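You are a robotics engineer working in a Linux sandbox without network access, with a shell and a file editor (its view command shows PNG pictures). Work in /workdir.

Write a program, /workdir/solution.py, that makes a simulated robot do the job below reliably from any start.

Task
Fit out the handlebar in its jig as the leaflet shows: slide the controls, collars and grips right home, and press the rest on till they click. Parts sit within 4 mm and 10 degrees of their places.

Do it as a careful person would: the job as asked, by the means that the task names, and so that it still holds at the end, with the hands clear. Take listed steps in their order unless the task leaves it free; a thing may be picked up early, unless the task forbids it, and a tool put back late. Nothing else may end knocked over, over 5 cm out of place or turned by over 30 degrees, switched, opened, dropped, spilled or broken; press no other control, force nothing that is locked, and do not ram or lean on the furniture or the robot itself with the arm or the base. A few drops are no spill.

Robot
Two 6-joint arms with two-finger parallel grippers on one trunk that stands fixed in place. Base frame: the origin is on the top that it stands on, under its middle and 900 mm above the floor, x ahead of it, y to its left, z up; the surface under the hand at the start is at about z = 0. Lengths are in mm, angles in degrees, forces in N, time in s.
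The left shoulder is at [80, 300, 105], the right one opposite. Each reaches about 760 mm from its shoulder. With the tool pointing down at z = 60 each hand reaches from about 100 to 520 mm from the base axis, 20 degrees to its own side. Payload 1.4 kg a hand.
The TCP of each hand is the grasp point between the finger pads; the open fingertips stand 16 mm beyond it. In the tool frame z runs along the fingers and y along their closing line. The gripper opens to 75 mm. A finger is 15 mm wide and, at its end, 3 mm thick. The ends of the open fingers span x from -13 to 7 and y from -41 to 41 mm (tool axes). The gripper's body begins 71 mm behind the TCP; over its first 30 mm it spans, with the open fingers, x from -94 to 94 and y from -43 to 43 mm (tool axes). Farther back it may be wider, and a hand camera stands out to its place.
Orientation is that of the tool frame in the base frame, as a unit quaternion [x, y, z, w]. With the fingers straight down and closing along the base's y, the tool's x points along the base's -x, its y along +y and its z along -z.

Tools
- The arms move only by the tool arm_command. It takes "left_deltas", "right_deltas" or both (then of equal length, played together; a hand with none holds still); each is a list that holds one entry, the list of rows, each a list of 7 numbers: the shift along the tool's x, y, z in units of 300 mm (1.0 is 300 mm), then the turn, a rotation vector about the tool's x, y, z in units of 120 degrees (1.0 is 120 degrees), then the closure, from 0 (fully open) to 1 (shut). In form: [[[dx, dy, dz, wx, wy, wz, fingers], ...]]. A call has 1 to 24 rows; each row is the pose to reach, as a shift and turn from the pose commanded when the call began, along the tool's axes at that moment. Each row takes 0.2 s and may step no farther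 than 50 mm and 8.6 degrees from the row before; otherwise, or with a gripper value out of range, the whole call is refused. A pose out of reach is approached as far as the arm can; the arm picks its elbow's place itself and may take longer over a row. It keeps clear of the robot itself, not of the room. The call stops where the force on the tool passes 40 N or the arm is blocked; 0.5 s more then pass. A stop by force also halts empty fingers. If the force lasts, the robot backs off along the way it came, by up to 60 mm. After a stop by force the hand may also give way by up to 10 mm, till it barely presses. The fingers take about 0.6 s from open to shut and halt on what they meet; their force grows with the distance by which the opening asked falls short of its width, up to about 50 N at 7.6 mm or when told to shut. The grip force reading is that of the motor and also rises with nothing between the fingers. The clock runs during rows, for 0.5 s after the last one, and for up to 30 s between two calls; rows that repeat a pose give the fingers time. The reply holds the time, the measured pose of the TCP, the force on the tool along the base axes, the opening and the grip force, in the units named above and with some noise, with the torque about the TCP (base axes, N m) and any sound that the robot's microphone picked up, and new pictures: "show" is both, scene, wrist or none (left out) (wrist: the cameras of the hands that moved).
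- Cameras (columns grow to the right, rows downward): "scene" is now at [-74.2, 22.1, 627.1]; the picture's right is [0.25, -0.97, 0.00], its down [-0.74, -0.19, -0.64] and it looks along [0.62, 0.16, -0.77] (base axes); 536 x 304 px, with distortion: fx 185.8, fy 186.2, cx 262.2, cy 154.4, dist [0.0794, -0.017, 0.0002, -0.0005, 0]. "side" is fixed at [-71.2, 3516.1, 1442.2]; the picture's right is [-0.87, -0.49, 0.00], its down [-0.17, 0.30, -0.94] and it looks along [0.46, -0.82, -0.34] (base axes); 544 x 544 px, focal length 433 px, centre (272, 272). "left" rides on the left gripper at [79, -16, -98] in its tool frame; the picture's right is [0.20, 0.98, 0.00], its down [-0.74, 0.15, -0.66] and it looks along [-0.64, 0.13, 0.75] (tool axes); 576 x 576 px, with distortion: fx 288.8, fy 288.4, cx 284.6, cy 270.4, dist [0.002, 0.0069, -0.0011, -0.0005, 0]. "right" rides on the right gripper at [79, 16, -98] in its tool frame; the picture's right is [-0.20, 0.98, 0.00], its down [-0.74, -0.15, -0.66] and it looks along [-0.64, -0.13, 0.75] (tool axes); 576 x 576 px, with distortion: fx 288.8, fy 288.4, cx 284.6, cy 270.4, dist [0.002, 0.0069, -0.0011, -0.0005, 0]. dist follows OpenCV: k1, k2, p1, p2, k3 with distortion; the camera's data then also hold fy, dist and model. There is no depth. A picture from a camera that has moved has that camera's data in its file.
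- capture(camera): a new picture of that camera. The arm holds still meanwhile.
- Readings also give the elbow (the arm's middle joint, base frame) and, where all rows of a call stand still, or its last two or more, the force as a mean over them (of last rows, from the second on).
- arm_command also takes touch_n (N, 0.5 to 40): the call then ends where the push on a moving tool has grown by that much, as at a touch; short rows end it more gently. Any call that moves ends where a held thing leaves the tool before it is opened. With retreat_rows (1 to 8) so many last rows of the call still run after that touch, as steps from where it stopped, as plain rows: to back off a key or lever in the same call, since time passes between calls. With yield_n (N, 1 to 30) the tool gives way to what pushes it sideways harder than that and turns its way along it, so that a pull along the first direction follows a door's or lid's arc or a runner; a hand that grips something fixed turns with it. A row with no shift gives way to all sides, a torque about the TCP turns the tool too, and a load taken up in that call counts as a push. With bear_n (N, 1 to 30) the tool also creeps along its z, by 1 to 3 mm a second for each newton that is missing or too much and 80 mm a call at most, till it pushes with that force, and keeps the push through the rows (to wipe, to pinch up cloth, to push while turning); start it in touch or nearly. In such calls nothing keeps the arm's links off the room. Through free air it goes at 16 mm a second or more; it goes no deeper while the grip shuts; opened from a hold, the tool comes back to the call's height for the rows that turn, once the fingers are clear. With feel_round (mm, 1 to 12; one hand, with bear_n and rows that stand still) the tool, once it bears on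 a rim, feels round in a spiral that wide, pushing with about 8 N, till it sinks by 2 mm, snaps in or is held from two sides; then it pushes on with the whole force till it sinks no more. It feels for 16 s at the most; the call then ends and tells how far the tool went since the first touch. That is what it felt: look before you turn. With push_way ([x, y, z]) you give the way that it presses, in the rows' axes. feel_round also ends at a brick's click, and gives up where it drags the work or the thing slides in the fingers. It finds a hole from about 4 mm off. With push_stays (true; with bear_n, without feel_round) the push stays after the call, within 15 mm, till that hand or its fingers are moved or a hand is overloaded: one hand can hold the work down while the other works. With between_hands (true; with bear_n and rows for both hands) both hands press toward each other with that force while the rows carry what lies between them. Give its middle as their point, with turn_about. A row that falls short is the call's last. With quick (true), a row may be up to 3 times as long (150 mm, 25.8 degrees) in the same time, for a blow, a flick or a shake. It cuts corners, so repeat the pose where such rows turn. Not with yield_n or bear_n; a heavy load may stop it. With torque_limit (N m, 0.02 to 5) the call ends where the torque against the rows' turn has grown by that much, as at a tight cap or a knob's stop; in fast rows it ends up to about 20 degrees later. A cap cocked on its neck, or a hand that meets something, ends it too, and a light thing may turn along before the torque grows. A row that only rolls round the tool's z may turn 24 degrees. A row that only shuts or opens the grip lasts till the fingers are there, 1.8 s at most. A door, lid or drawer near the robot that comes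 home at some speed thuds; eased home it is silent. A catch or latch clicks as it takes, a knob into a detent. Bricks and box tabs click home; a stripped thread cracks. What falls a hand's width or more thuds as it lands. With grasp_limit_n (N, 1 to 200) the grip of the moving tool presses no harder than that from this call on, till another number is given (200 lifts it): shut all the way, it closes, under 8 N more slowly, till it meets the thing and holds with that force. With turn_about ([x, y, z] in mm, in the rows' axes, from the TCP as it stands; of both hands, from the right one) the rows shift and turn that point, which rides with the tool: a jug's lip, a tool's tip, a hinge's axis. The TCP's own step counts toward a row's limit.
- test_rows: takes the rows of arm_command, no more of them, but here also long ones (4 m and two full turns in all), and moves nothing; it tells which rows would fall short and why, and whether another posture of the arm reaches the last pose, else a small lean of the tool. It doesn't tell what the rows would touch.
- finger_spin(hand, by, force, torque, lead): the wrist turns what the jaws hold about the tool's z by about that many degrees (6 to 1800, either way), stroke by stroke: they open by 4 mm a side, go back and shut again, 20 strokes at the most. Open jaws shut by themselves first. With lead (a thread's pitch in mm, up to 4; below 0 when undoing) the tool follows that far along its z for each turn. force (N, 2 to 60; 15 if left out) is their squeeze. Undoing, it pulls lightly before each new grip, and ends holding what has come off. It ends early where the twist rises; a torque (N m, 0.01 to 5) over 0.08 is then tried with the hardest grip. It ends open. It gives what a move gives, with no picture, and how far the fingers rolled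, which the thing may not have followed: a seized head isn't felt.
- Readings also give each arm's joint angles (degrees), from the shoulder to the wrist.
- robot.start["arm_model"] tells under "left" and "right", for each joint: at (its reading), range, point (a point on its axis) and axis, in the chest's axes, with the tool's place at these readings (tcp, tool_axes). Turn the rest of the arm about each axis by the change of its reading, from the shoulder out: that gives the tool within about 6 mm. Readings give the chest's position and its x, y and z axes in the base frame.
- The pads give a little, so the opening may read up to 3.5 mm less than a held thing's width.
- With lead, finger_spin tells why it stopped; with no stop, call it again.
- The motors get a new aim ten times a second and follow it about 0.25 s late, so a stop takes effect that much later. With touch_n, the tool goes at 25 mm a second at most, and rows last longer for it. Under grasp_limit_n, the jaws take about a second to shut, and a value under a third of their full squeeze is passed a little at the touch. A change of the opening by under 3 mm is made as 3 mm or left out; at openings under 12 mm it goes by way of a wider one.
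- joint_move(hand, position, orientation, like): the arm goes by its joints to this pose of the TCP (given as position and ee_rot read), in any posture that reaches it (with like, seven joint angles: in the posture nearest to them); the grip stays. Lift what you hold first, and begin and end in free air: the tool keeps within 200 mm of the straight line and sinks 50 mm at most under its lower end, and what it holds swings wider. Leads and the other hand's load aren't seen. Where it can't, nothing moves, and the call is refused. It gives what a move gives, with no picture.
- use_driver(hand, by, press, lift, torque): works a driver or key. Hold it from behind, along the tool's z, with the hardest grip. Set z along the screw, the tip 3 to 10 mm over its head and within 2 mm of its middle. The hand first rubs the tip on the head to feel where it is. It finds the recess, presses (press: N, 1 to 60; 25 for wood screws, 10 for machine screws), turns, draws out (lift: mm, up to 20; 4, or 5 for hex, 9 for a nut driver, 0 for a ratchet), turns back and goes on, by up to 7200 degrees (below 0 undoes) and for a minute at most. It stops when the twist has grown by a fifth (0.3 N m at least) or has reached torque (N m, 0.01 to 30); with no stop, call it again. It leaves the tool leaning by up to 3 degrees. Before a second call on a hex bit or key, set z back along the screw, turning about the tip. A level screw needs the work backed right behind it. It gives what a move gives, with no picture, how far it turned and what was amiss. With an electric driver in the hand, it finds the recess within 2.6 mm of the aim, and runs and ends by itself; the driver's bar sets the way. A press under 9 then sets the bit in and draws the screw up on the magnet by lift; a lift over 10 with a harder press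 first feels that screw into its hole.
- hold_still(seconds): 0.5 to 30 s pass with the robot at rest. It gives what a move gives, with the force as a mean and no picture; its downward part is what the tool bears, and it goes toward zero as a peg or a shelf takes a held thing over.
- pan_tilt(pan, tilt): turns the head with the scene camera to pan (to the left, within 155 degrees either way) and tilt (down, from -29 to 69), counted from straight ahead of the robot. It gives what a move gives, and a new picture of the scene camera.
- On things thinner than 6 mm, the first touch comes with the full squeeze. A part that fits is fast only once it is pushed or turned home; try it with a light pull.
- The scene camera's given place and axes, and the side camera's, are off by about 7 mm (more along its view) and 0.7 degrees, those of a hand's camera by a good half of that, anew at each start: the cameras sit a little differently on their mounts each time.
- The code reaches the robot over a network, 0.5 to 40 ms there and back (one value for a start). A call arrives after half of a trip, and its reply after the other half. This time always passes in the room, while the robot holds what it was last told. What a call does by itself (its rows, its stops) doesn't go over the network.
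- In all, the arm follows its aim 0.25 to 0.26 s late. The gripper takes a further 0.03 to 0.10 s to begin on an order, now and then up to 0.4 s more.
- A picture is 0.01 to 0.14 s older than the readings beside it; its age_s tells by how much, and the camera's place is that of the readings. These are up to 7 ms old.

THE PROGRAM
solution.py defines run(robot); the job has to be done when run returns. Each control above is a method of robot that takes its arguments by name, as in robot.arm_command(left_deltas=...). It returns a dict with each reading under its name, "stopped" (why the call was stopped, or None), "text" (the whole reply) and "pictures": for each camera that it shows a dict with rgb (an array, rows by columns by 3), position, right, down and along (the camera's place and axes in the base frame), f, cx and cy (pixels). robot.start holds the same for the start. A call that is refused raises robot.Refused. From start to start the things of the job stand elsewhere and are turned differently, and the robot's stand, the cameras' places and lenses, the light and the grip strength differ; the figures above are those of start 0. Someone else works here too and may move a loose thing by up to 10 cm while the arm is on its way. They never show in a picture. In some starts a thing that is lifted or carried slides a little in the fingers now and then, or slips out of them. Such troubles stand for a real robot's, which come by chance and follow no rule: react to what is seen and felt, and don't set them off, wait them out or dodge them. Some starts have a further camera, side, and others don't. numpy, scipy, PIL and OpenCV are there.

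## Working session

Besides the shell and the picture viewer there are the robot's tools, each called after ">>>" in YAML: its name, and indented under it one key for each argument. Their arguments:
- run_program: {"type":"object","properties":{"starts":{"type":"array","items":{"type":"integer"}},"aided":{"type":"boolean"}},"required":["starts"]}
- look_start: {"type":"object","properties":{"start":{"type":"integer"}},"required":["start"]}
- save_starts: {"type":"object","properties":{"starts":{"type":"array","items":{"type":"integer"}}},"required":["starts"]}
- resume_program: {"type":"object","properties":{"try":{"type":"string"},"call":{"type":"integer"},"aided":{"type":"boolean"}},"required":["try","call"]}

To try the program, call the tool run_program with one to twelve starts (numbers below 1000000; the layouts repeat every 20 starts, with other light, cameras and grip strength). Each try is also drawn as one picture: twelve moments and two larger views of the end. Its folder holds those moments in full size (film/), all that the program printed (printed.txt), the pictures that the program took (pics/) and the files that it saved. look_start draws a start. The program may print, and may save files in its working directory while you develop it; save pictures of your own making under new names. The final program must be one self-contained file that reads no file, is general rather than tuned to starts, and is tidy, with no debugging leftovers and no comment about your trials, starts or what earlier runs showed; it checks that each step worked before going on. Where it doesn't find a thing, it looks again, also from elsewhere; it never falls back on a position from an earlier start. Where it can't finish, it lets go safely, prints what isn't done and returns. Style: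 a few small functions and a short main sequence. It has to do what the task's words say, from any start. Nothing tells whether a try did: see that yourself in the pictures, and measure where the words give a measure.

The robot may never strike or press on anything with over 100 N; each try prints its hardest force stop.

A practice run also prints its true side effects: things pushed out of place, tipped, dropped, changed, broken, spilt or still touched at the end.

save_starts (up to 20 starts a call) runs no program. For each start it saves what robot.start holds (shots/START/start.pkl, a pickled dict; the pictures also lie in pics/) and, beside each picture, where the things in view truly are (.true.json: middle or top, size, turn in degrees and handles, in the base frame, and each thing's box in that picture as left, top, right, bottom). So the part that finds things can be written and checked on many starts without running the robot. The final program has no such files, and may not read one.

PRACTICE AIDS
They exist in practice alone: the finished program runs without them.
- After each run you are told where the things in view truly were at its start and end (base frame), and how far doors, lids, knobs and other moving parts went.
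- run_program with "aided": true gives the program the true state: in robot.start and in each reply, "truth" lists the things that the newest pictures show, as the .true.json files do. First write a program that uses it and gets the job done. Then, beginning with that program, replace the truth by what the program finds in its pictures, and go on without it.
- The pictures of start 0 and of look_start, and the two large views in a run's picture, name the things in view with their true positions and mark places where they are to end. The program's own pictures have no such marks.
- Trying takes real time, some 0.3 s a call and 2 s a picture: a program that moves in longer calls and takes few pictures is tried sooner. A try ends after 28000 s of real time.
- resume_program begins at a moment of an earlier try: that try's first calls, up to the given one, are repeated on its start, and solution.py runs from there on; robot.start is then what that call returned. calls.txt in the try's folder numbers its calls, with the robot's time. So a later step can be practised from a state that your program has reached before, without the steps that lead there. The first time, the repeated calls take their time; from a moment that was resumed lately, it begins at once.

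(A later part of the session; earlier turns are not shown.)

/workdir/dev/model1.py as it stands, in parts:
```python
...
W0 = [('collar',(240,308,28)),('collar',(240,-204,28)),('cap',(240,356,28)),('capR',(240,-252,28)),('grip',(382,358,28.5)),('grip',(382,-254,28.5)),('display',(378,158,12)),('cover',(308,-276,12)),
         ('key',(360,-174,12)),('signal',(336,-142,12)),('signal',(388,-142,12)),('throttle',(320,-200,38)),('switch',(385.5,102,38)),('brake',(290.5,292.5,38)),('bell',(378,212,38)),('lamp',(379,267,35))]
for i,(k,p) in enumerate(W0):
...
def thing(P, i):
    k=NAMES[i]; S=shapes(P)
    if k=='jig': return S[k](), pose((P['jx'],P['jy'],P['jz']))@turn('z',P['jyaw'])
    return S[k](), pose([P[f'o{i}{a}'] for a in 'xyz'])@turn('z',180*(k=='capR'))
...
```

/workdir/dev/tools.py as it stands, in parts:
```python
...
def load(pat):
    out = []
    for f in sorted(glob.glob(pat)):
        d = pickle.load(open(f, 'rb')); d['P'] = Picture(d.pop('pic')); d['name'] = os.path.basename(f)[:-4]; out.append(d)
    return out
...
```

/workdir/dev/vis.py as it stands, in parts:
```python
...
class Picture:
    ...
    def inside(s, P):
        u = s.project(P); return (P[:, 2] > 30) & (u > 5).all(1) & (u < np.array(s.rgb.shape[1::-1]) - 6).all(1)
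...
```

```bash
mkdir -p /workdir/src; cd /workdir/src; cat > a_geometry.py <<'E'
"""Fits out the handlebar in the leaflet's order.

The world frame is the jig's: origin in the middle of the bar, y along it to the left, z up. Poses are
4 x 4 matrices, lengths are in mm. Things are found by colour in the hand cameras' pictures and then
measured by fitting their outlines; the jig serves as the target that corrects the arms' readings.
"""
import cv2
import numpy as np
from scipy.spatial import cKDTree
from scipy.spatial.transform import Rotation

inv, norm = np.linalg.inv, np.linalg.norm
UP = np.array([0.0, 0.0, 1.0])
RANDOM = np.random.default_rng(0)


# ---------------------------------------------------------------- poses

def pose(p=(0, 0, 0), R=np.eye(3)):
    T = np.eye(4)
    T[:3, :3], T[:3, 3] = R, p
    return T


def twist(v):
    """The pose of a shift and a rotation vector."""
    return pose(v[:3], cv2.Rodrigues(np.array(v[3:], float))[0])


def between(A, B):
    """Shift and rotation vector that lead from pose A to pose B, in A's axes."""
    T = inv(A) @ B
    return np.r_[T[:3, 3], Rotation.from_matrix(T[:3, :3]).as_rotvec()]


def turn(axis, degrees):
    return twist(np.r_[0, 0, 0, np.eye(3)["xyz".index(axis)] * np.radians(degrees)])


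def carry(T, points):
    return np.asarray(points) @ T[:3, :3].T + T[:3, 3]


def unit(v):
    return v / (norm(v, axis=-1, keepdims=True) + 1e-12)


def doubt(mm, degrees):
    """Covariance of a pose from the spreads of its shift and its turn."""
    return np.diag(np.r_[np.ones(3) * mm, np.ones(3) * np.radians(degrees)] ** 2)


def pointing(yaw, lean, roll=0):
    """Fingers down with the camera toward the robot, then leant to the camera's side and turned."""
    return turn("z", yaw) @ turn("x", roll) @ turn("y", 180 - lean)


# ---------------------------------------------------------------- shapes

def loft(outlines, at=(0, 0, 0), axis="z"):
    """A solid through stacked outlines: its quads, its edges and the two quads that meet at each edge."""
    P = np.roll(np.array(outlines, float), "zxy".index(axis), axis=2) + at
    Q = np.roll(P, -1, axis=1)
    quads = np.stack([P[:-1], Q[:-1], Q[1:], P[1:]], 2)
    n = np.arange(quads[..., 0, 0].size).reshape(quads.shape[:2])
    edges = np.r_[np.stack([P[1:-1], Q[1:-1]], 2), np.stack([P[:-1], P[1:]], 2)]
    sides = np.r_[np.stack([n[:-1], n[1:]], 2), np.stack([np.roll(n, 1, 1), n], 2)]
    return quads.reshape(-1, 4, 3), edges.reshape(-1, 2, 3), sides.reshape(-1, 2)


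def lathe(profile, at=(0, 0, 0), axis="z", start=0.0, n=28):
    """A round solid from (radius, height) pairs; a start angle leaves a flat on it."""
    a = np.linspace(start, 2 * np.pi - start, n, endpoint=start > 0)
    return loft([np.c_[r * np.cos(a), r * np.sin(a), np.full(n, h)] for r, h in profile], at, axis)


def oblong(profile, at=(0, 0, 0)):
    """A solid from (half length, half width, height) triples."""
    return loft([[(a, b, h), (-a, b, h), (-a, -b, h), (a, -b, h)] for a, b, h in profile], at)


def box(x0, x1, half, z0, z1, y=0):
    a = (x1 - x0) / 2
    return oblong([(0, 0, z0), (a, half, z0), (a, half, z1), (0, 0, z1)], (x0 + a, y, 0))


def rounded_box(x0, x1, half, z0, z1, r):
    bend = np.radians([0, 30, 60, 90])
    a = np.concatenate([bend + k * np.pi / 2 for k in range(4)])
    corners = np.repeat([(1, 1), (-1, 1), (-1, -1), (1, -1)], 4, axis=0) * ((x1 - x0) / 2 - r, half - r)
    levels = [(0, 0, z0)] + [(1, r * np.sin(b), z0 + r - r * np.cos(b)) for b in bend]
    levels += [(1, r * np.cos(b), z1 - r + r * np.sin(b)) for b in bend] + [(0, 0, z1)]
    return loft([np.c_[k * corners + s * np.c_[np.cos(a), np.sin(a)], np.full(16, h)] for k, s, h in levels],
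                ((x0 + x1) / 2, 0, 0))


def tube(outer, inner, half):
    return lathe([(inner, -half), (outer, -half), (outer, half), (inner, half), (inner, -half), (outer, -half)], axis="y")


def dome(r, z0, z1, top):
    return [(0, z0), (r, z0)] + [(r * np.cos(a), z1 + (top - z1) * np.sin(a)) for a in np.linspace(0, np.pi / 2, 7)]


def rod(path, r):
    """A round rod along level points (x, y, z) that run in y."""
    a = np.arange(12) * np.pi / 6
    stations = [(path[0], 0)] + [(p, r) for p in path] + [(path[-1], 0)]
    return loft([np.c_[z + s * np.cos(a), x + s * np.sin(a), np.full(12, y)] for (x, y, z), s in stations], axis="y")


def grid(quad, pitch):
    a, b, c, d = quad
    s, t = (np.linspace(0, 1, 2 + int(max(norm(u), norm(v)) / pitch)) for u, v in ((b - a, c - d), (d - a, c - b)))
    s, t = s[:, None, None], t[:, None]
    return ((a + s * (b - a)) * (1 - t) + (d + s * (c - d)) * t).reshape(-1, 3)


class Shape:
    """Solids that form one rigid thing. The first solid is the one with the thing's telling colour."""

    def __init__(self, *solids):
        starts = np.cumsum([0] + [len(solid[0]) for solid in solids])
        self.quads = np.concatenate([solid[0] for solid in solids])
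        self.edges = np.concatenate([solid[1] for solid in solids])
        self.sides = np.concatenate([solid[2] + start for solid, start in zip(solids, starts)])
        self.coloured = np.arange(starts[-1]) < starts[1]
        self.normals = unit(np.cross(self.quads[:, 2] - self.quads[:, 0], self.quads[:, 3] - self.quads[:, 1]))
        self.real = (norm(self.normals[self.sides], axis=2) > 0.5).all(1)
        self.real &= norm(self.edges[:, 0] - self.edges[:, 1], axis=1) > 1e-6
        self.sharp = self.normals[self.sides].prod(1).sum(1) < 0.8
        skin = np.concatenate([grid(quad, 3.0) for quad in self.quads])
        self.skin = skin[np.unique(np.round(skin / 2.5), axis=0, return_index=True)[1]]

    def facing(self, eye):
        return ((eye - self.quads[:, 0]) * self.normals).sum(1) > 1e-6

    def outline(self, eye, step):
        """Points on the rims and sharp edges that face the eye, step radians apart, with their directions."""
        front = self.facing(eye)[self.sides]
        shown = self.real & ((front[:, 0] != front[:, 1]) | (self.sharp & front.all(1)))
        a, b = self.edges[shown, 0], self.edges[shown, 1]
        length = np.cumsum(np.r_[0, norm(unit(a - eye) - unit(b - eye), axis=1)])
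        t = np.interp(np.arange(step / 2, length[-1], step), length, np.arange(len(length)))
        a, b, t = a[t.astype(int)], b[t.astype(int)], t[:, None] % 1
        near = t * norm(a - eye, axis=1, keepdims=True) / norm(b - eye, axis=1, keepdims=True)
        return a + near / (1 - t + near) * (b - a), unit(b - a)


def hidden(points, blockers):
    """Which points lie behind one of the blockers (shape, pose), all in the camera's axes."""
    out, rays = np.zeros(len(points), bool), unit(points)
    for shape, T in blockers:
        front = shape.facing(inv(T)[:3, 3])
        quads, normals = carry(T, shape.quads[front]), shape.normals[front] @ T[:3, :3].T
        middle = unit(quads.sum((0, 1)))
        cone = (unit(quads) @ middle).min(initial=1)
        near = np.flatnonzero(~out & ((rays @ middle >= cone) | (cone < 0.1)))
        behind = points[near] @ normals.T < (normals * quads[:, 0]).sum(1) - 0.15
        for k in range(4):
            behind &= points[near] @ np.cross(quads[:, k], quads[:, (k + 1) % 4]).T <= 0
        out[near] = behind.any(1)
    return out
E
cat > b_things.py <<'E'


# ---------------------------------------------------------------- the hand, the jig and the parts

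def finger(side):
    sections = [(-69, 0, 0, 3, 0), (-69, -94, 6.3, 3, 27), (-58, -90, 6.3, 3, 26), (-45, -60.3, 6.3, 3.1, 19),
                (-10.3, -28.6, 6.3, 0.8, 6.7), (16, -5.4, 6.7, -0.1, 2.6), (16, 0, 0, 1, 0)]
    return Shape(loft([[(x1, side * (gap + thick), z), (x0, side * (gap + thick), z), (x0, side * gap, z),
                        (x1, side * gap, z)][::side] for z, x0, x1, gap, thick in sections]))


FINGERS = {side: finger(side) for side in (1, -1)}
PALM = Shape(box(-94, 8, 50, -101, -62), lathe([(0, -210), (38, -210), (38, -101), (0, -101)], (-44, 0, 0)))
CAMERA = Shape(box(-13, 13, 13, -24, 2))
FINGERTIP = pose((0.6, 0, 16))

MAT = -82.0          # height of the mat under the bar
AHEAD = 180.0        # the hands keep this side of the leaflet's stand
BAR_END = 210.0

JIG = Shape(
    rounded_box(-51.5, 42, 34, -19.3, 12, 2),
    rounded_box(42, 82, 54, -9.5, -4.5, 1.5),
    lathe([(0, -208), (11, -208), (11, 208), (0, 208)], axis="y", start=np.arccos(8.5 / 11)),
    lathe([(0, -BAR_END), (8.1, -BAR_END), (9.3, -208)], axis="y"),
    lathe([(9.3, 208), (8.1, BAR_END), (0, BAR_END)], axis="y"),
    lathe([(0, -56), (15, -56), (15, -34)], axis="y"),
    lathe([(15, 34), (15, 56), (0, 56)], axis="y"),
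    oblong([(28.1, 23.1, 12), (28.1, 23.1, 16.3), (25.9, 20.9, 16.3), (25.9, 20.9, 12)], (6, 0, 0)),
    oblong([(10.2, 10.2, -4.5), (10.2, 10.2, 0.3), (7.8, 7.8, 0.3), (7.8, 7.8, -4.5)], (67, 0, 0)),
    lathe([(9.7, 12), (9.7, 16.3), (7.8, 16.3), (7.8, 12)], (-40, 0, 0)),
    *[lathe([(9.7, -4.5), (9.7, -0.6), (7.7, -0.6), (7.7, -4.5)], (66.8, y, 0)) for y in (42, -42)],
    *[box(-0.3, 12.3, 1.1, 11, 12.2, y) for y in (-6, -2, 2, 6)])

RING, FOOT = tube(15.7, 12.5, 9), box(-7, 7, 7, -26, -14.5)
SWITCH = Shape(RING, FOOT, box(-24.1, -12.9, 8.4, -3.2, 13.6), box(-24, -13.9, 6.1, 13.6, 18.6))
BELL = Shape(lathe(dome(18.6, 18.4, 23.9, 34.5)), RING, FOOT, box(-26.8, -10, 3.9, 11.8, 14.6))
THROTTLE = Shape(RING, FOOT, box(-35.7, -14.5, 7.9, -8.8, -3.8))
BRAKE = Shape(RING, FOOT, box(14.5, 41.9, 7, -5.9, 4.6),
              rod([(36.3, 2.6, 1.6), (45.2, 31.4, 1.6), (40.1, 69.2, 1.6), (42.1, 104, 1.6)], 4.1))
COLLAR = Shape(tube(15.7, 12.3, 5))
GRIP = Shape(tube(16.3, 12.6, 50))
CAP = Shape(lathe([(0, 0), (12.5, 0), (12.5, -7), (15.7, -7), (15.7, 5.1), (13.8, 7), (0, 7)], axis="y"))
DISPLAY = Shape(box(-19.7, -13.5, 15.3, 13, 13.8), box(-24.8, 24.8, 19.9, 0, 13.7), box(-21.7, 21.7, 16.8, 13, 13.75))
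COVER = Shape(oblong([(29, 24, 14.5), (29, 24, 0), (31.9, 26.9, 0), (31.9, 26.9, 16.5), (23, 18.1, 16.5),
                      (23, 18.1, 14.5), (29, 24, 14.5), (29, 24, 0)]))
KEY = Shape(lathe([(0, 0), (6.9, 0), (6.9, 13.4), (5.5, 14.8), (0, 14.8)]))
LAMP = Shape(lathe([(0, -16.8), (11.8, -16.8), (15.8, -12.8), (15.8, 14.1), (11.8, 15.2), (0, 15.2)], axis="x"),
             box(-7, 7, 7, -23, -14))
SIGNAL = Shape(lathe(dome(9.7, 5.5, 16.9, 23.1)), lathe([(0, 0), (7, 0), (7, 5.5)]))
E
cat > c_picture.py <<'E'


# ---------------------------------------------------------------- pictures

class Picture:
    """An undistorted picture of a hand camera. Poses and points are in the camera's axes."""

    def __init__(self, shot):
        self.f = np.array([shot["f"], shot.get("fy", shot["f"])])
        self.centre = np.array([shot["cx"], shot["cy"]]) - 0.5
        self.size = shot["rgb"].shape[1::-1]
        K = np.array([[self.f[0], 0, self.centre[0]], [0, self.f[1], self.centre[1]], [0, 0, 1]])
        maps = cv2.initUndistortRectifyMap(K, np.array(shot.get("dist", np.zeros(5))), None, K, self.size, cv2.CV_32FC1)
        self.rgb = cv2.remap(shot["rgb"], *maps, cv2.INTER_CUBIC, borderMode=cv2.BORDER_REPLICATE)
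        tone = cv2.GaussianBlur(np.sqrt(self.rgb.astype(np.float32) + 10), (0, 0), 0.7)
        self.gx, self.gy = cv2.Scharr(tone, -1, 1, 0) / 32, cv2.Scharr(tone, -1, 0, 1) / 32
        xx, yy, xy = (self.gx ** 2).sum(2), (self.gy ** 2).sum(2), (self.gx * self.gy).sum(2)
        grain = np.dstack([xx - yy, 2 * xy]) / (xx + yy + 0.1)[..., None]
        self.grain = {blur: cv2.GaussianBlur(grain, (0, 0), blur) for blur in (4, 2, 1)}

    def project(self, points):
        return points[..., :2] / np.maximum(points[..., 2:], 1e-3) * self.f + self.centre

    def visible(self, group, T, others):
        """Outline points of a group of (shape, pose) at T that are in plain view, with the edges' normals."""
        placed, found = [(shape, T @ at) for shape, at in group], []
        for shape, at in placed:
            points, ways = shape.outline(inv(at)[:3, 3], 3.5 / self.f[0])
            found.append(np.c_[carry(at, points), ways @ at[:3, :3].T])
        found = np.concatenate(found)
        pixels = self.project(found[:, :3])
        found = found[(found[:, 2] > 30) & ((pixels > 5) & (pixels < np.subtract(self.size, 6))).all(1)]
        points, ways = np.hsplit(found[~hidden(found[:, :3], placed + others)], 2)
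        along = unit(ways[:, :2] * points[:, 2:] - points[:, :2] * ways[:, 2:])
        return carry(inv(T), points), np.c_[-along[:, 1], along[:, 0]]

    def search(self, points, normals, T, spread):
        """The pose within the spread round T at which most points fall on edges of their own direction."""
        keep = slice(None, None, 1 + len(points) // 200)
        points, (a, b) = points[keep], normals[keep].T
        root, best = np.linalg.cholesky(spread), np.zeros((1, 6))
        moves = np.concatenate([np.tile(np.eye(3)[:, None], (1, len(points), 1)), np.cross(np.eye(3)[:, None], points)])
        moves = (root.T @ (moves @ T[:3, :3].T).reshape(6, -1)).astype(np.float32)
        for blur, jitter in ((4, 1.1), (2, 0.4), (2, 0.2), (1, 0.1)):
            tries = np.r_[best, best[RANDOM.integers(len(best), size=1200)] + RANDOM.normal(0, jitter, (1200, 6))]
            pixels = self.project(carry(T, points) + (tries @ moves).reshape(len(tries), -1, 3))
            grain = cv2.remap(self.grain[blur], pixels.astype(np.float32), None, cv2.INTER_LINEAR)
            score = (grain[..., 0] * (a * a - b * b) + grain[..., 1] * 2 * a * b).mean(1) - 0.003 * (tries ** 2).sum(1)
            best = tries[np.argsort(-score)[:40]]
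        return T @ twist(root @ best[0])

    def nearest_edges(self, pixels, normals, reach):
        """How far along each normal the likeliest edge lies, and its strength."""
        steps = np.arange(-np.ceil(reach) - 1, np.ceil(reach) + 1.5)
        places = (pixels[:, None] + steps[:, None] * normals[:, None]).astype(np.float32)
        gx, gy = (cv2.remap(g, places, None, cv2.INTER_LINEAR) for g in (self.gx, self.gy))
        a, b = normals.T[..., None, None]
        strength = np.maximum(norm(gx * a + gy * b, axis=2) - norm(gx * b - gy * a, axis=2), 0)
        before, here, after = strength[:, :-2], strength[:, 1:-1], strength[:, 2:]
        offset = steps[1:-1] + np.clip((before - after) / np.minimum(2 * (before - 2 * here + after), -1e-9), -1, 1)
        merit = ((here >= before) & (here > after)) * np.sqrt(here) * np.exp(-(offset / reach) ** 2)
        best = np.arange(len(pixels)), merit.argmax(1)
        return offset[best], here[best] * (merit[best] > 0)

    def fit(self, group, guess, spread, others):
        """Pose of a rigid group, its covariance, and the share of its outline that the picture bears out."""
        T, prior = guess, inv(spread)
        for stage, reach in enumerate((None, 4, 3, 2, 2, 1.5, 1.5)):
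            if stage in (0, 1, 4):
                points, normals = self.visible(group, T, others)
                if len(points) < 12:
                    return guess, spread, 0.0
            if reach is None:
                T = self.search(points, normals, T, spread)
                continue
            pixels = self.project(carry(T, points))
            offset, strength = self.nearest_edges(pixels, normals, reach)
            for _ in range(3):
                seen = carry(T, points)
                miss = offset + ((pixels - self.project(seen)) * normals).sum(1)
                slope = normals * self.f / seen[:, 2:]
                slope = np.c_[slope, -(slope * seen[:, :2]).sum(1) / seen[:, 2]] @ T[:3, :3]
                J = np.c_[slope, np.cross(points, slope)]
                weight = np.minimum(strength / 0.3, 1) / (1 + (3 * miss / reach) ** 2) / 2
                information = prior + J.T @ (J * weight[:, None])
                T = T @ twist(np.linalg.solve(information, J.T @ (weight * miss) + prior @ between(T, guess)))
        return T, inv(information), np.mean((abs(miss) < 1) & (strength > 0.1))
E
cat > d_arm.py <<'E'


# ---------------------------------------------------------------- arms

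JOINTS = [0, 1, 3, 4, 5, 6]
LAG = np.radians([0.3, 1.2, 1.0, 0.95, 0.9, 0.95])      # how far friction keeps each joint behind its aim
PLAY = np.radians([0.3, 0.3, 0.3, 0.5, 0.5, 0.7])       # what a joint's reading is off by from move to move
OPEN = 75.0


class Arm:
    """An arm whose flaws (place of its foot, joint offsets, play) are learnt from its pictures of the jig."""

    def __init__(self, robot, side):
        self.robot, self.side, self.outward = robot, side, 1 if side == "left" else -1
        model = robot.start["arm_model"][side]
        self.rest, self.limits = np.radians(model["at"])[JOINTS], np.radians(model["range"])[JOINTS]
        pivots = np.array(model["point"])[JOINTS]
        self.axes, self.pivots = unit(np.array(model["axis"])[JOINTS]), pivots - pivots[0]
        self.tcp = pose(model["tcp"] - pivots[0], Rotation.from_matrix(np.transpose(model["tool_axes"])).as_matrix())
        self.foot = pose(pivots[0] + robot.start["chest position"])
        self.flaws = np.zeros(18)
        self.spread = np.diag(np.r_[30, 30, 12, np.radians([0.7, 0.7, 5] + [2] * 6), PLAY] ** 2)
        self.q, self.lag, self.asked, self.held = self.rest, np.zeros(6), OPEN, None
        self.note(robot.start)
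        self.mount = self.find_mount(robot.start["pictures"][side])

    def note(self, reply):
        """Takes over the readings; the play of each joint that has moved is unknown again."""
        q = np.radians(reply[self.side + "_joint angles"])[JOINTS]
        self.read = pose(reply[self.side + "_position"], Rotation.from_quat(reply[self.side + "_ee_rot"]).as_matrix())
        q = self.solve(inv(self.foot) @ self.read, q) if False else q
        kept = np.r_[np.ones(12), np.exp(-abs(q - self.q) / np.radians(15))]
        self.flaws *= kept
        self.spread = self.spread * np.outer(kept, kept) + np.diag((1.02 - kept ** 2) * np.r_[np.zeros(12), PLAY] ** 2)
        self.q, self.opening, self.force = q, reply[self.side + "_opening"], np.array(reply[self.side + "_force"])

    def find_mount(self, shot):
        """Where the camera truly sits on the tool, from how it sees the fingers."""
        stated = pose(shot["position"], Rotation.from_matrix(np.c_[shot["right"], shot["down"], shot["along"]]).as_matrix())
        guess = inv(stated) @ self.read
        beyond = [(Shape(box(-110, 20, 90, -101, -50)), guess)]
        return inv(Picture(shot).fit(self.fingers(self.opening), guess, doubt(4, 0.3), beyond)[0])

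    def fingers(self, opening):
        return [(shape, pose((0, side * opening / 2, 0))) for side, shape in FINGERS.items()]

    def chain(self, q):
        """The tool's pose from the foot at these joint angles, and its Jacobian in the tool's axes."""
        T, axes, pivots = np.eye(4), [], []
        for axis, pivot, angle in zip(self.axes, self.pivots, q - self.rest):
            axes.append(T[:3, :3] @ axis)
            pivots.append(carry(T, pivot))
            R = cv2.Rodrigues(axis * angle)[0]
            T = T @ pose(pivot - R @ pivot, R)
        T = T @ self.tcp
        return T, np.c_[np.cross(axes, T[:3, 3] - pivots) @ T[:3, :3], axes @ T[:3, :3]].T

    def tool(self, q=None, flaws=None):
        """Where the tool truly is at these readings."""
        q, flaws = self.q if q is None else q, self.flaws if flaws is None else flaws
        return self.foot @ twist(flaws[:6]) @ self.chain(q + flaws[6:12] + flaws[12:])[0]

    def joints(self, goal, near=None):
        """The readings at which the tool is at the goal, or as near as the arm gets."""
        offsets, goal = self.flaws[6:12] + self.flaws[12:], inv(self.foot @ twist(self.flaws[:6])) @ goal
        q = np.array([-np.arctan2(goal[1, 3], goal[0, 3]), 0.4, 1.8, 0.9, 1.57, 0]) if near is None else near + offsets
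        for _ in range(40):
            T, J = self.chain(q)
            step = np.linalg.solve(J, between(T, goal))
            q = q + step * min(1, 0.4 / (abs(step).max() + 1e-9))
            if abs(step).max() < 1e-3:
                return q - offsets
        return np.full(6, 10.0)

    def leeway(self, q):
        """Degrees left to the nearest joint limit."""
        return np.degrees(min((q - self.limits[:, 0]).min(), (self.limits[:, 1] - q).min()))

    def line(self, goal):
        """Joint angles along the straight way from here to the goal."""
        start, path = self.tool(), [self.q]
        way = between(start, goal)
        for share in np.linspace(0, 1, 2 + int(norm(way[:3]) / 8 + norm(way[3:]) / 0.1))[1:]:
            path.append(self.joints(start @ twist(share * way), path[-1]))
        return path[1:]

    def follow(self, path, pace=30, wait=0, **options):
        """Goes through joint angles at pace mm a row, with each aim ahead by the joint's lag."""
        q, lag, aims = self.q, self.lag, [self.q + self.lag]
        for goal in path:
            for there in np.linspace(q, goal, 2 + int(abs(goal - q).max() / 0.03))[1:]:
                lag = np.clip(lag + 20 * (there - q), -LAG, LAG)
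                q = there
                aims.append(q + lag)
        self.lag = lag
        return self.command(np.array(aims), pace, wait, **options)

    def command(self, aims, pace, wait, **options):
        """Plays joint aims, of which the first is the present one, as rows. Returns the last reply."""
        poses = [self.chain(aim)[0] for aim in aims]
        steps = np.array([between(A, B) for A, B in zip(poses, poses[1:])]).reshape(-1, 6)
        cost = np.maximum(norm(steps[:, :3], axis=1) / pace, norm(steps[:, 3:], axis=1) / 0.12) + 1e-6
        cost = np.cumsum(np.r_[0, cost])
        marks = np.r_[np.linspace(0, cost[-1], 2 + int(cost[-1])), [cost[-1]] * wait]
        poses = [self.chain(aim)[0] for aim in np.transpose([np.interp(marks, cost, column) for column in aims.T])]
        scale = np.repeat([300, np.radians(120)], 3)
        for first in range(0, len(poses) - 1, 16):
            rows = [[*map(float, between(poses[first], T) / scale), float(1 - self.asked / OPEN)] for T in poses[first + 1:first + 17]]
            reply = self.robot.arm_command(**{self.side + "_deltas": [rows]}, **options)
            self.note(reply)
            if reply["stopped"]:
                self.lag = np.zeros(6)
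                break
        return reply

    def move(self, goal, pace=10, wait=0, **options):
        path = self.line(goal)
        if min(map(self.leeway, path)) < 1:
            raise Setback("a pose is out of reach")
        return self.follow(path, pace, wait, **options)

    def grip(self, opening, **options):
        self.asked = float(np.clip(opening, 0, OPEN))
        return self.follow([], wait=3, **options)

    def learn(self, picture, group, others):
        """Fits the group, which stands fast in the world, and corrects the flaws by it."""
        def view(flaws):
            return inv(self.tool(flaws=flaws) @ self.mount)
        guess = view(self.flaws)
        J = np.transpose([between(guess, view(self.flaws + 1e-4 * e)) / 1e-4 for e in np.eye(18)])
        spread = J @ self.spread @ J.T
        T, left, quality = picture.fit(group, guess, spread, others)
        if quality > 0.5:
            gain = self.spread @ J.T @ inv(spread)
            for _ in range(3):
                self.flaws = self.flaws + gain @ between(view(self.flaws), T)
            self.spread = self.spread - gain @ (spread - left) @ gain.T
        return quality


class Setback(Exception):
    """A step did not work."""
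E
cd /workdir; python - <<'E'
import pickle,numpy as np
st=pickle.load(open('shots/0/start.pkl','rb'))
print(st['left_joint angles'],st['left_position'],st['left_ee_rot'],st['pictures']['left']['position'],st['pictures']['left']['right'], st['pictures']['left'].keys())
d=pickle.load(open('runs/005_start0/sl03.pkl','rb')); print(np.degrees(d['q']),d['p'],d['pic']['position'],d['pic']['right'])
E
```

```text
[0.7, 4.2, 0.0, 100.4, 76.0, 89.3, 1.0] [305.4, 294.0, 124.9] [-0.003, 1.0, -0.006, -0.004] [228.  278.4 223.3] [-0.2101  0.9777 -0.0092] dict_keys(['position', 'right', 'down', 'along', 'f', 'cx', 'cy', 'fy', 'dist', 'model', 'age_s', 'rgb'])
[40.5  4.4 88.3 71.2 90.4 12.9] [292.6  90.3 173.8] [196.7 127.3 247.1] [ 0.2831  0.9529 -0.1087]
```

```bash
cd /workdir/dev; cat > t10.py <<'E'
from tools import *
C=pickle.load(open('cams3.pkl','rb'))
V={v['name']:v for v in load('../runs/004_start0/[lr][0-9][0-9].pkl')}
# leaflet plane sweep: photo-consistency of the plane x = x0 + k z
ys,zs=np.meshgrid(np.arange(-110,220,2.0),np.arange(10,120,2.0))
def samp(c,x0,k):
    p=V[c['name']]['P']; P=carry(inv(c['T']),np.dstack([x0+k*zs,ys,zs]).reshape(-1,3)); u=p.project(P); ok=p.inside(P)&(u[:,1]<400)
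    g=cv2.remap(cv2.GaussianBlur(p.rgb[...,1].astype(np.float32),(0,0),1.2),u.reshape(*ys.shape,2).astype(np.float32),None,cv2.INTER_LINEAR)
    g=g-cv2.GaussianBlur(g,(0,0),4); return np.clip(g,-20,20).ravel()*ok,ok
cs=[c for c in C if c['q']>0.6 and samp(c,440,0.2)[1].mean()>0.4][:30]; print(len(cs))
best=[]
for x0 in range(410,470,4):
    for k in (0,0.1,0.2,0.3,0.4,0.5):
        G=np.array([samp(c,x0,k)[0] for c in cs]); best.append(((G.sum(0)**2).sum()/(G**2).sum(),x0,k))
print(sorted(best)[::-1][:6])
_,x0,k=max(best)
ys,zs=np.meshgrid(np.arange(300,-220,-0.5),np.arange(260,-20,-0.5)); ims=[]
for c in cs:
    p=V[c['name']]['P']; P=carry(inv(c['T']),np.dstack([x0+k*zs,ys,zs]).reshape(-1,3)); u=p.project(P); ok=(p.inside(P)&(u[:,1]<420)).reshape(ys.shape)
    im=cv2.remap(p.rgb,u.reshape(*ys.shape,2).astype(np.float32),None,cv2.INTER_LINEAR); im[~ok]=0; ims.append(im)
ims=np.array(ims); g=ims.sum(3,dtype=np.int32); n=(g>0).sum(0); o=np.argsort(-g,0); idx=np.take_along_axis(o,(n*0.25).astype(int)[None],0)[0]
cv2.imwrite('o.png',np.take_along_axis(ims,idx[None,...,None],0)[0][...,::-1])
E
python t10.py
```

```text
30
[(np.float32(16.054914), 430, 0.2), (np.float32(14.62785), 422, 0.3), (np.float32(14.320799), 434, 0.1), (np.float32(14.149465), 426, 0.3), (np.float32(13.646827), 426, 0.2), (np.float32(13.158322), 418, 0.4)]
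```

View /workdir/dev/o.png

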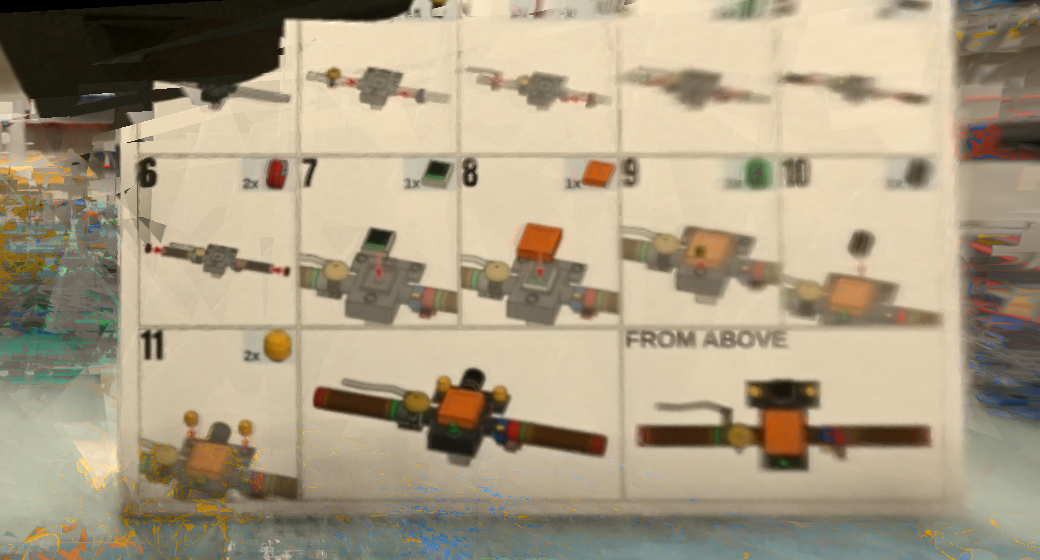

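```bash
cd /workdir/src; sed -i '/if False else q/d' d_arm.py; sed -i 's/^AHEAD = 180.0 .*/AHEAD = 178.0        # foot of the leaflet, which leans back by 1 in 5/' b_things.py
cat >> b_things.py <<'E'


class Part:
    """A part with its place, the way it goes on, and the holds (tool poses in its frame, widths) it allows."""

    def __init__(self, name, shape, home, side, rest, holds):
        self.name, self.shape, self.home, self.side, self.rest, self.holds = name, shape, home, side, rest, holds
        self.on_bar = not home[[0, 2], 3].any()
        self.way = np.array([0, -np.sign(home[1, 3]), 0]) if self.on_bar else -UP
        self.pose, self.fitted = None, False


def holds(tip, width, yaws, leans):
    return [(pose(tip) @ pointing(yaw, lean) @ inv(FINGERTIP), width) for lean in leans for yaw in yaws]


def leaflet():
    """The parts in the leaflet's order."""
    def pair(name, shape, y, rest, hold):
        return [Part(f"{side} {name}", shape, turn("z", yaw) @ pose((0, y, 0)), side, rest, hold)
                for side, yaw in (("right", 180), ("left", 0))]
    leans, round_about = (20, 10, 30, 0), range(0, 360, 30)
    return [
        Part("light switch", SWITCH, pose((0, -65, 0)), "right", 26, holds((-4.2, 0, -8), 39.8, [90], [35])),
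        Part("bell", BELL, pose((0, 65, 0)), "left", 26, holds((0, 0, 19), 37.2, [-90], [15])),
        Part("throttle", THROTTLE, pose((0, -83, 0)), "right", 26, holds((-10, 0, -12), 51.4, [90], [38])),
        Part("brake lever", BRAKE, pose((0, 83, 0)), "left", 26, holds((13.1, -3, -6), 57.6, [-90], [40])),
        *pair("collar", COLLAR, 97, 16, holds((0, 2, -3.5), 31.4, [-90], [30])),
        *pair("grip", GRIP, 152, 16.3, holds((0, 0, -7), 32.6, [-90], [20])),
        *pair("end cap", CAP, BAR_END, 16, holds((0, 1, -3.5), 31.4, [-90], [30])),
        Part("display", DISPLAY, pose((6, 0, 12)), "left", 0,
             holds((0, 0, 8), 49.6, [-90, 90], leans) + holds((0, 0, 8), 39.8, [0, 180], leans)),
        Part("cover", COVER, pose((6, 0, 12)), "right", 0,
             holds((0, 0, 7), 53.8, [0, 180], leans) + holds((0, 0, 7), 63.8, [-90, 90], leans)),
        Part("key", KEY, pose((-40, 0, 12)), "right", 0, holds((0, 0, 8.5), 13.8, round_about, leans)),
        Part("lamp", LAMP, pose((67, 0, 18.5)), "left", 23,
             holds((-0.8, 0, -5), 32, [-90, 90], leans) + holds((0, 0, -6), 31.6, [0, 180], leans)),
        *[Part(f"{side} signal", SIGNAL, pose((66.8, y, -4.5)), "right", 0, holds((0, 0, 9.5), 19.4, round_about, leans))
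          for side, y in (("right", -42), ("left", 42))]]
E
cat > f_job.py <<'E'


# ---------------------------------------------------------------- moving among the things

def shifted(T, by):
    return pose(by) @ T


def scenery(parts, but=None):
    return [(JIG, np.eye(4))] + [(part.shape, part.pose) for part in parts if part.pose is not None and part is not but]


def hand(arm, opening):
    """The hand's solids in the tool's frame."""
    return arm.fingers(opening) + [(PALM, np.eye(4))]


def clearances(arm, tools, opening, things):
    """For each tool pose the least gap between the hand, with what it holds, and anything else."""
    solids = hand(arm, opening) + [(CAMERA, arm.mount)] + ([(arm.held.shape, arm.hold)] if arm.held else [])
    points = np.concatenate([carry(T, shape.skin[::7 if shape is PALM else 2]) for shape, T in solids])
    points = np.array([carry(T, points) for T in tools])
    gaps = cKDTree(np.concatenate([carry(T, shape.skin) for shape, T in things])).query(points, distance_upper_bound=15)[0]
    height = points[..., 2] - MAT
    return np.min([gaps, height, AHEAD + height / 5 - points[..., 0]], axis=(0, 2)).clip(max=15)


def travel(arm, goal, parts):
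    """Takes the tool to the goal by the lowest way that is clear."""
    def raised(q, height):
        T = arm.tool(q)
        q = arm.joints(shifted(T, UP * max(height - T[2, 3], 0)), q)
        return q.clip(arm.limits[:, 0] + 0.07, arm.limits[:, 1] - 0.07)
    end, things, ways = arm.joints(goal), scenery(parts, arm.held), []
    if arm.leeway(end) < 2:
        raise Setback("a pose is out of reach")
    for height in (MAT, -20, 20, 50, 80, 110):
        stops = [arm.q, raised(arm.q, height), raised(end, height), end]
        path = np.concatenate([np.linspace(a, b, 2 + int(abs(b - a).max() / 0.04)) for a, b in zip(stops, stops[1:])])
        gaps = clearances(arm, map(arm.tool, path), max(arm.opening, arm.asked), things)
        ways.append((gaps.min(), stops))
        if gaps.min() >= min(13, gaps[0] - 0.5, gaps[-1] - 0.5):
            break
    stops = max(ways, key=lambda way: way[0])[1]
    for before, stop in zip(stops, stops[1:]):
        if abs(stop - before).max() > 0.005 and arm.follow([stop], pace=30)["stopped"]:
            raise Setback("the hand met something on its way")


# ---------------------------------------------------------------- looking

def in_view(arm, things):
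    """Things of the world and the hand's own solids, placed in the camera's axes."""
    world, tool = inv(arm.tool() @ arm.mount), inv(arm.mount)
    return [(shape, world @ T) for shape, T in things] + [(shape, tool @ T) for shape, T in hand(arm, arm.opening)]


def look(arm, parts):
    """Takes a picture, and corrects by it the arm's flaws and the hold on what the hand carries."""
    picture = Picture(arm.follow([], wait=2, show="wrist")["pictures"][arm.side])
    if arm.held:
        arm.held.pose = arm.tool() @ arm.hold
    things = scenery(parts)
    picture.jig_quality = arm.learn(picture, things[:1], in_view(arm, things[1:]))
    if arm.held:
        arm.held.pose = arm.tool() @ arm.hold
        picture.held_quality = measure(arm, picture, arm.held, doubt(2, 3), parts)
        arm.hold = inv(arm.tool()) @ arm.held.pose
    return picture


def measure(arm, picture, part, spread, parts):
    """Refines the part's pose by the picture and returns how well it fits."""
    camera = arm.tool() @ arm.mount
    others = in_view(arm, scenery(parts, part))
    T, _, quality = picture.fit([(part.shape, np.eye(4))], inv(camera) @ part.pose, spread, others)
    if quality > 0.5:
        part.pose = camera @ T
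    return quality


# ---------------------------------------------------------------- picking

def levelled(T, height):
    """The upright pose at this height over the mat that is nearest to T."""
    return pose((T[0, 3], T[1, 3], MAT + height)) @ turn("z", np.degrees(np.arctan2(T[1, 0], T[0, 0])))


def plan_hold(arm, part, parts):
    """The hold, its width and the part's final pose that leave the most room at both ends."""
    things, plans = scenery(parts, part), []
    spins = range(0, 360, 30) if part.shape in (KEY, SIGNAL) else [0]
    def room(T, away, width):
        tools = [T, shifted(T, away * 20), shifted(T, away * 35)]
        leeway = min(arm.leeway(arm.joints(tool)) for tool in tools)
        return min(leeway - 3, clearances(arm, tools, width, things).min(), 8) if leeway > 4 else -99
    for rank, (hold, width) in enumerate(part.holds):
        first = room(part.pose @ hold, UP, width + 12)
        for spin in spins if first > -99 else []:
            home = part.home @ turn("z", spin)
            second = 8 if part.on_bar else room(home @ hold, UP, width + 6)
            plans.append((min(first, second) - rank / len(part.holds), hold, width, home))
    if not plans or max(plan[0] for plan in plans) < -1:
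        raise Setback(f"there is no room to take the {part.name}")
    return max(plans, key=lambda plan: plan[0])[1:]


def pick(arm, part, parts):
    hold, width, part.home = plan_hold(arm, part, parts)
    arm.asked = min(width + 14, OPEN)
    travel(arm, shifted(part.pose @ hold, UP * 35), parts)
    for height, spread in ((20, 6), (8, 3), (0, 2), (0, 2), (0, 2), (0, 2)):
        if measure(arm, look(arm, parts), part, doubt((spread, spread, 2), (0.7, 0.7, 3)), parts) < 0.5:
            raise Setback(f"the {part.name} is not where it was")
        if norm(between(arm.tool(), part.pose @ hold)[:3]) < 1.2:
            break
        arm.move(shifted(part.pose @ hold, UP * height), pace=6)
    arm.grip(0)
    if abs(arm.opening - width + 1.5) > 4:
        raise Setback(f"the fingers missed the {part.name}")
    arm.held, arm.hold = part, pose((0, 0, 0)) @ inv(arm.tool()) @ part.pose
    arm.hold[1, 3] = inv(hold)[1, 3]
    look(arm, parts)
    arm.move(shifted(arm.tool(), UP * 35), pace=8)
    look(arm, parts)


# ---------------------------------------------------------------- fitting

def align(arm, part, target, parts, tolerance):
    for _ in range(6):
        arm.move(target @ inv(arm.hold), pace=6)
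        look(arm, parts)
        miss = part.pose[:3, 3] - target[:3, 3]
        if norm(miss - part.way * (miss @ part.way)) < tolerance and norm(between(part.pose, target)[3:]) < 0.04:
            return


def let_go(arm, part, parts):
    arm.grip(arm.opening + 10)
    arm.held, part.fitted = None, True
    measure(arm, look(arm, parts), part, doubt(2, 3), parts)
    arm.move(shifted(arm.tool(), UP * 25 - arm.tool()[:3, 2] * 20), pace=8)
    measure(arm, look(arm, parts), part, doubt(2, 3), parts)
E
cat > /workdir/dev/hooks.py <<'E'


# ================= dev hooks
import pickle, time, traceback
np.set_printoptions(precision=1, suppress=True, linewidth=220)
LOG = open('log.txt', 'w'); REC = []; FITS = []; CALL = [0]; LAST = {}
def log(*a): print(f'[{CALL[0]}]', *a, file=LOG, flush=True)
SHAPES = {id(v): k for k, v in list(globals().items()) if isinstance(v, Shape)}; SHAPES.update({id(v): k for k, v in FINGERS.items()})
class Spy:
    def __init__(s, robot): s.robot, s.start, s.Refused = robot, robot.start, robot.Refused
    def __getattr__(s, name):
        def call(**kw):
            CALL[0] += 1
            r = getattr(s.robot, name)(**kw); LAST['r'] = r
            REC.append((name, kw, {k: ({c: {a: b for a, b in p.items() if a != 'rgb'} for c, p in v.items()} if k == 'pictures' else v) for k, v in r.items()}))
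            extra = [l for l in r['text'].split('\n') if l.strip() and not l.startswith(('time', 'left_', 'right_', 'chest', 'head pan'))]
            if extra: log('TEXT', ' | '.join(extra)[:330])
            return r
        return call
_fit = Picture.fit
def fit(s, group, guess, spread, others):
    out = _fit(s, group, guess, spread, others); nm = lambda g: [(SHAPES.get(id(a)), T) for a, T in g]
    FITS.append(dict(call=CALL[0], group=nm(group), guess=guess, spread=spread, others=nm(others), out=out))
    return out
Picture.fit = fit
def v6(T):
    v = between(np.eye(4), T); return np.r_[v[:3], np.degrees(v[3:])]
def truth(part):
    key = part.name.split()[-1]
    c = [t for t in LAST['r'].get('truth') or [] if key in t['name'] and (key not in ('grip', 'display') or t['name'].split()[-1] == key)]
    c.sort(key=lambda t: norm(np.array(t['centre']) - [250, 70, 94] - part.pose[:3, 3]))
    if not c: return ''
    sk = carry(part.pose, part.shape.skin); mid = (sk.min(0) + sk.max(0)) / 2
    return f"true-est {np.array(c[0]['centre']) - [250, 70, 94] - mid} yaw {c[0]['yaw']} tilt {c[0]['tilt']}"
_measure = measure
def measure(arm, picture, part, spread, parts):
    q = _measure(arm, picture, part, spread, parts)
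    rel = np.r_[part.pose[:3, 3] - part.home[:3, 3], v6(pose(R=part.pose[:3, :3] @ part.home[:3, :3].T))[3:]]
    log(f"{part.name} jq {getattr(picture, 'jig_quality', 0):.2f} q {q:.2f} rel", rel, 'tcp', carry(inv(part.pose), arm.tool()[:3, 3]), 'f', arm.force, 'op', arm.opening, truth(part))
    return q
def dump():
    pickle.dump(dict(rec=REC, fits=FITS), open('rec.pkl', 'wb'))
KNOWN = {'light switch': (386, 102), 'bell': (378, 212), 'throttle': (320, -200), 'brake lever': (290, 292), 'right collar': (240, -204), 'left collar': (240, 308), 'right grip': (382, -254),
         'left grip': (382, 358), 'right end cap': (240, -252), 'left end cap': (240, 356), 'display': (378, 158), 'cover': (308, -276), 'key': (360, -174), 'lamp': (379, 267), 'right signal': (336, -142), 'left signal': (388, -142)}
def known_setup(robot):
    parts = leaflet(); arms = {s: Arm(robot, s) for s in ('left', 'right')}
    for p in parts: p.pose = pose(np.r_[np.subtract(KNOWN[p.name], (250, 70)), MAT + p.rest], p.home[:3, :3])
    for a in arms.values(): a.foot = pose((-250, -70, -94)) @ a.foot; log('mount', v6(a.mount))
    return arms, parts
def dev_survey(arm, parts):
    o = arm.outward; home = arm.q.copy()
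    for x, y, z, yaw, lean in [(230, 300*o, 190, 0, 20), (220, 170*o, 205, -10*o, 22), (215, 50*o, 205, -20*o, 25), (215, 50*o, 195, -70*o, 25), (225, 240*o, 170, -80*o, 30), (230, 380*o, 180, -20*o, 20)]:
        q = arm.joints(pose((x - 250, y - 70, z - 94)) @ pointing(yaw, lean)); lw = arm.leeway(q)
        arm.follow([q.clip(arm.limits[:, 0] + 0.07, arm.limits[:, 1] - 0.07)], pace=35)
        before = arm.tool(); pic = look(arm, parts)
        log('survey', arm.side, round(lw), round(pic.jig_quality, 2), v6(inv(before) @ arm.tool()), 'foot', arm.flaws[:3], np.degrees(arm.flaws[3:12]))
def run(robot):
    t0 = time.process_time()
    try: experiment(Spy(robot))
    except Exception: log(traceback.format_exc()); print(traceback.format_exc()[-600:])
    log('cpu', time.process_time() - t0); dump()
E
cat > /workdir/dev/e1.py <<'E'
def experiment(robot):
    arms, parts = known_setup(robot)
    for arm in arms.values(): dev_survey(arm, parts)
    for part in parts[:10]:
        arm = arms[part.side]
        try:
            pick(arm, part, parts)
            half = {GRIP: 50, COLLAR: 5, CAP: 7}.get(part.shape, 9)
            out = BAR_END + half - abs(part.home[1, 3])
            at = lambda d: shifted(part.home, -part.way * d)
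            travel(arm, at(out + 25) @ inv(arm.hold), parts); look(arm, parts)
            align(arm, part, at(out + 10), parts, 1.5)
            align(arm, part, at(out + 3), parts, 0.6)
            for d in [out - 3, out - 9] + list(np.arange(out - 20, 10, -45)) + ([5, -3] if out > 10 else []) + [-8, -14]:
                arm.move(at(d) @ inv(arm.hold), pace=5); log('aimed', d); look(arm, parts)
            let_go(arm, part, parts)
        except Setback as e:
            log('SETBACK', e); print(part.name, e)
            arm.grip(OPEN); arm.held = None; arm.move(shifted(arm.tool(), UP * 30))
E
cat > /workdir/mk.sh <<'E'
#!/bin/bash
cd /workdir; cat src/[a-f]_*.py > dev/core.py
if [ -n "$1" ]; then cat dev/core.py dev/hooks.py dev/$1.py > solution.py; else cat src/*.py > solution.py; fi
python -m py_compile solution.py
E
chmod +x /workdir/mk.sh; cd /workdir; ./mk.sh e1; cat > dev/dry.py <<'E'
# kinematic dry run: planner feasibility with nominal arms
import pickle,time,sys,os
os.chdir('/tmp'); t0=time.time()
exec(open('/workdir/dev/core.py').read()); exec(open('/workdir/dev/hooks.py').read()); print('import',time.time()-t0)
class R: start=pickle.load(open('/workdir/shots/0/start.pkl','rb'))
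arms,parts=known_setup(R); print([v6(a.mount) for a in arms.values()])
for p in parts:
    a=arms[p.side]; t0=time.time()
    try:
        hold,w,home=plan_hold(a,p,parts); th=scenery(parts,p); T=p.pose@hold; H=home@hold
        ang=lambda T:(round(np.degrees(np.arctan2(-T[1,1]*0+-T[0,1],T[1,1]))),round(np.degrees(np.arccos(-T[2,2]))))
        ds=[0,60,130] if p.on_bar else [0,20,35]
        print(p.name,ang(T),ang(H),w,'pick',clearances(a,[T,shifted(T,UP*35)],w+14,th),[round(a.leeway(a.joints(shifted(T,UP*d)))) for d in (0,35)],'home',clearances(a,[H],w,th),clearances(a,[H],w+8,th),[round(a.leeway(a.joints(shifted(H,-p.way*d)))) for d in ds],round(a.leeway(a.joints(shifted(H,UP*25-H[:3,2]*20)))),round(time.time()-t0,1))
    except Setback as e: print(e)
    p.pose=p.home
E
python dev/dry.py
```

```text
import 0.40419530868530273
[array([ 86.6, -15.2, -98.8, -34.2, -28. ,  74.6]), array([ 75.4,  15. , -95.9, -29.5, -36.2,  96.7])]
light switch (90, 35) (90, 35) 39.8 pick [ 0.5 11.7] [48, 41] home [3.7] [6.] [50, 46, 37] 40 0.0
bell (-90, 15) (-90, 15) 37.2 pick [15. 15.] [26, 18] home [13.4] [15.] [20, 16, 10] 10 0.0
throttle (90, 38) (90, 38) 51.4 pick [12. 15.] [35, 30] home [4.1] [6.9] [54, 47, 36] 43 0.0
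brake lever (-90, 40) (-90, 40) 57.6 pick [2.5 6.3] [7, 7] home [0.5] [3.8] [33, 20, 6] 21 0.0
right collar (90, 30) (90, 30) 31.4 pick [11.4 15. ] [35, 28] home [1.2] [4.8] [42, 38, 34] 32 0.1
left collar (-90, 30) (-90, 30) 31.4 pick [11.4 15. ] [6, 6] home [1.2] [2.7] [27, 17, 7] 16 0.0
right grip (90, 20) (90, 20) 32.6 pick [ 8.9 15. ] [32, 24] home [5.4] [9.4] [32, 27, 24] 21 0.0
left grip (-90, 20) (-90, 20) 32.6 pick [ 8.9 15. ] [13, 13] home [5.4] [9.4] [20, 13, 6] 9 0.0
right end cap (90, 30) (90, 30) 31.4 pick [ 9.3 15. ] [26, 20] home [2.7] [5.2] [31, 27, 23] 20 0.1
there is no room to take the left end cap
display (-90, 30) (-90, 30) 49.6 pick [ 3. 10.] [41, 33] home [2.7] [2.7] [34, 29, 26] 23 0.2
cover (0, 30) (0, 30) 53.8 pick [ 5.9 15. ] [30, 36] home [4.2] [2.9] [19, 14, 10] 8 0.3
key (30, 30) (0, 30) 13.8 pick [ 7.4 15. ] [44, 50] home [3.2] [4.3] [16, 11, 7] 5 4.0
lamp (-90, 10) (-90, 10) 32 pick [15. 15.] [30, 22] home [6.7] [3.] [17, 12, 8] 6 0.3
right signal (30, 20) (60, 20) 19.4 pick [ 9.1 15. ] [53, 45] home [5.9] [6.7] [30, 26, 22] 20 3.9
left signal (90, 30) (90, 30) 19.4 pick [ 6.5 13.5] [41, 34] home [4.9] [6.1] [33, 28, 24] 23 6.6
```

```bash
cd /workdir; python - <<'E'
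import re
s=open('src/b_things.py').read()
s=s.replace('''def holds(tip, width, yaws, leans):
    return [(pose(tip) @ pointing(yaw, lean) @ inv(FINGERTIP), width) for lean in leans for yaw in yaws]''','''def holds(tip, width, yaws, leans, roll=0):
    return [(pose(tip) @ pointing(yaw, lean, roll) @ inv(FINGERTIP), width) for lean in leans for yaw in yaws]''')
s=s.replace("holds((-4.2, 0, -8), 39.8, [90], [35])","holds((-4.2, 0, -6), 39.8, [90], [20, 25, 30], 2)")
s=s.replace("holds((0, 2, -3.5), 31.4, [-90], [30])","holds((0, 2, -3.5), 31.4, [-90], [30, 20, 10])")
s=s.replace("holds((0, 1, -3.5), 31.4, [-90], [30])","holds((0, 1, -3.5), 31.4, [-90], [30, 20, 10])")
s=s.replace("57.6, [-90], [40])","57.6, [-90], [40, 35, 30])")
open('src/b_things.py','w').write(s)
s=open('src/f_job.py').read()
s=s.replace("min(width + 14, OPEN)","min(width + 12, OPEN)")
open('src/f_job.py','w').write(s)
E
./mk.sh e1; sed -i 's/w+14/w+12/' dev/dry.py; python dev/dry.py | head -12
```

```text
import 0.4093053340911865
[array([ 86.6, -15.2, -98.8, -34.2, -28. ,  74.6]), array([ 75.4,  15. , -95.9, -29.5, -36.2,  96.7])]
light switch (90, 25) (90, 25) 39.8 pick [ 2.6 12.8] [29, 20] home [2.6] [5.5] [37, 35, 30] 27 0.1
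bell (-90, 15) (-90, 15) 37.2 pick [15. 15.] [26, 18] home [13.4] [15.] [20, 16, 10] 10 0.0
throttle (90, 38) (90, 38) 51.4 pick [12. 15.] [35, 30] home [4.1] [6.9] [54, 47, 36] 43 0.0
brake lever (-90, 40) (-90, 40) 57.6 pick [2.4 6.8] [7, 7] home [0.5] [3.8] [33, 20, 6] 21 0.1
right collar (90, 30) (90, 30) 31.4 pick [11.4 15. ] [35, 28] home [1.2] [4.8] [42, 38, 34] 32 0.1
left collar (-90, 20) (-90, 20) 31.4 pick [ 3.5 11. ] [18, 16] home [1.4] [1.4] [25, 18, 11] 14 0.1
right grip (90, 20) (90, 20) 32.6 pick [ 8.9 15. ] [32, 24] home [5.4] [9.4] [32, 27, 24] 21 0.1
left grip (-90, 20) (-90, 20) 32.6 pick [ 8.9 15. ] [13, 13] home [5.4] [9.4] [20, 13, 6] 9 0.0
right end cap (90, 30) (90, 30) 31.4 pick [10.3 15. ] [26, 20] home [2.7] [5.2] [31, 27, 23] 20 0.1
left end cap (-90, 10) (-90, 10) 31.4 pick [ 9.4 15. ] [14, 14] home [0.8] [3.7] [14, 11, 0] 4 0.0
```

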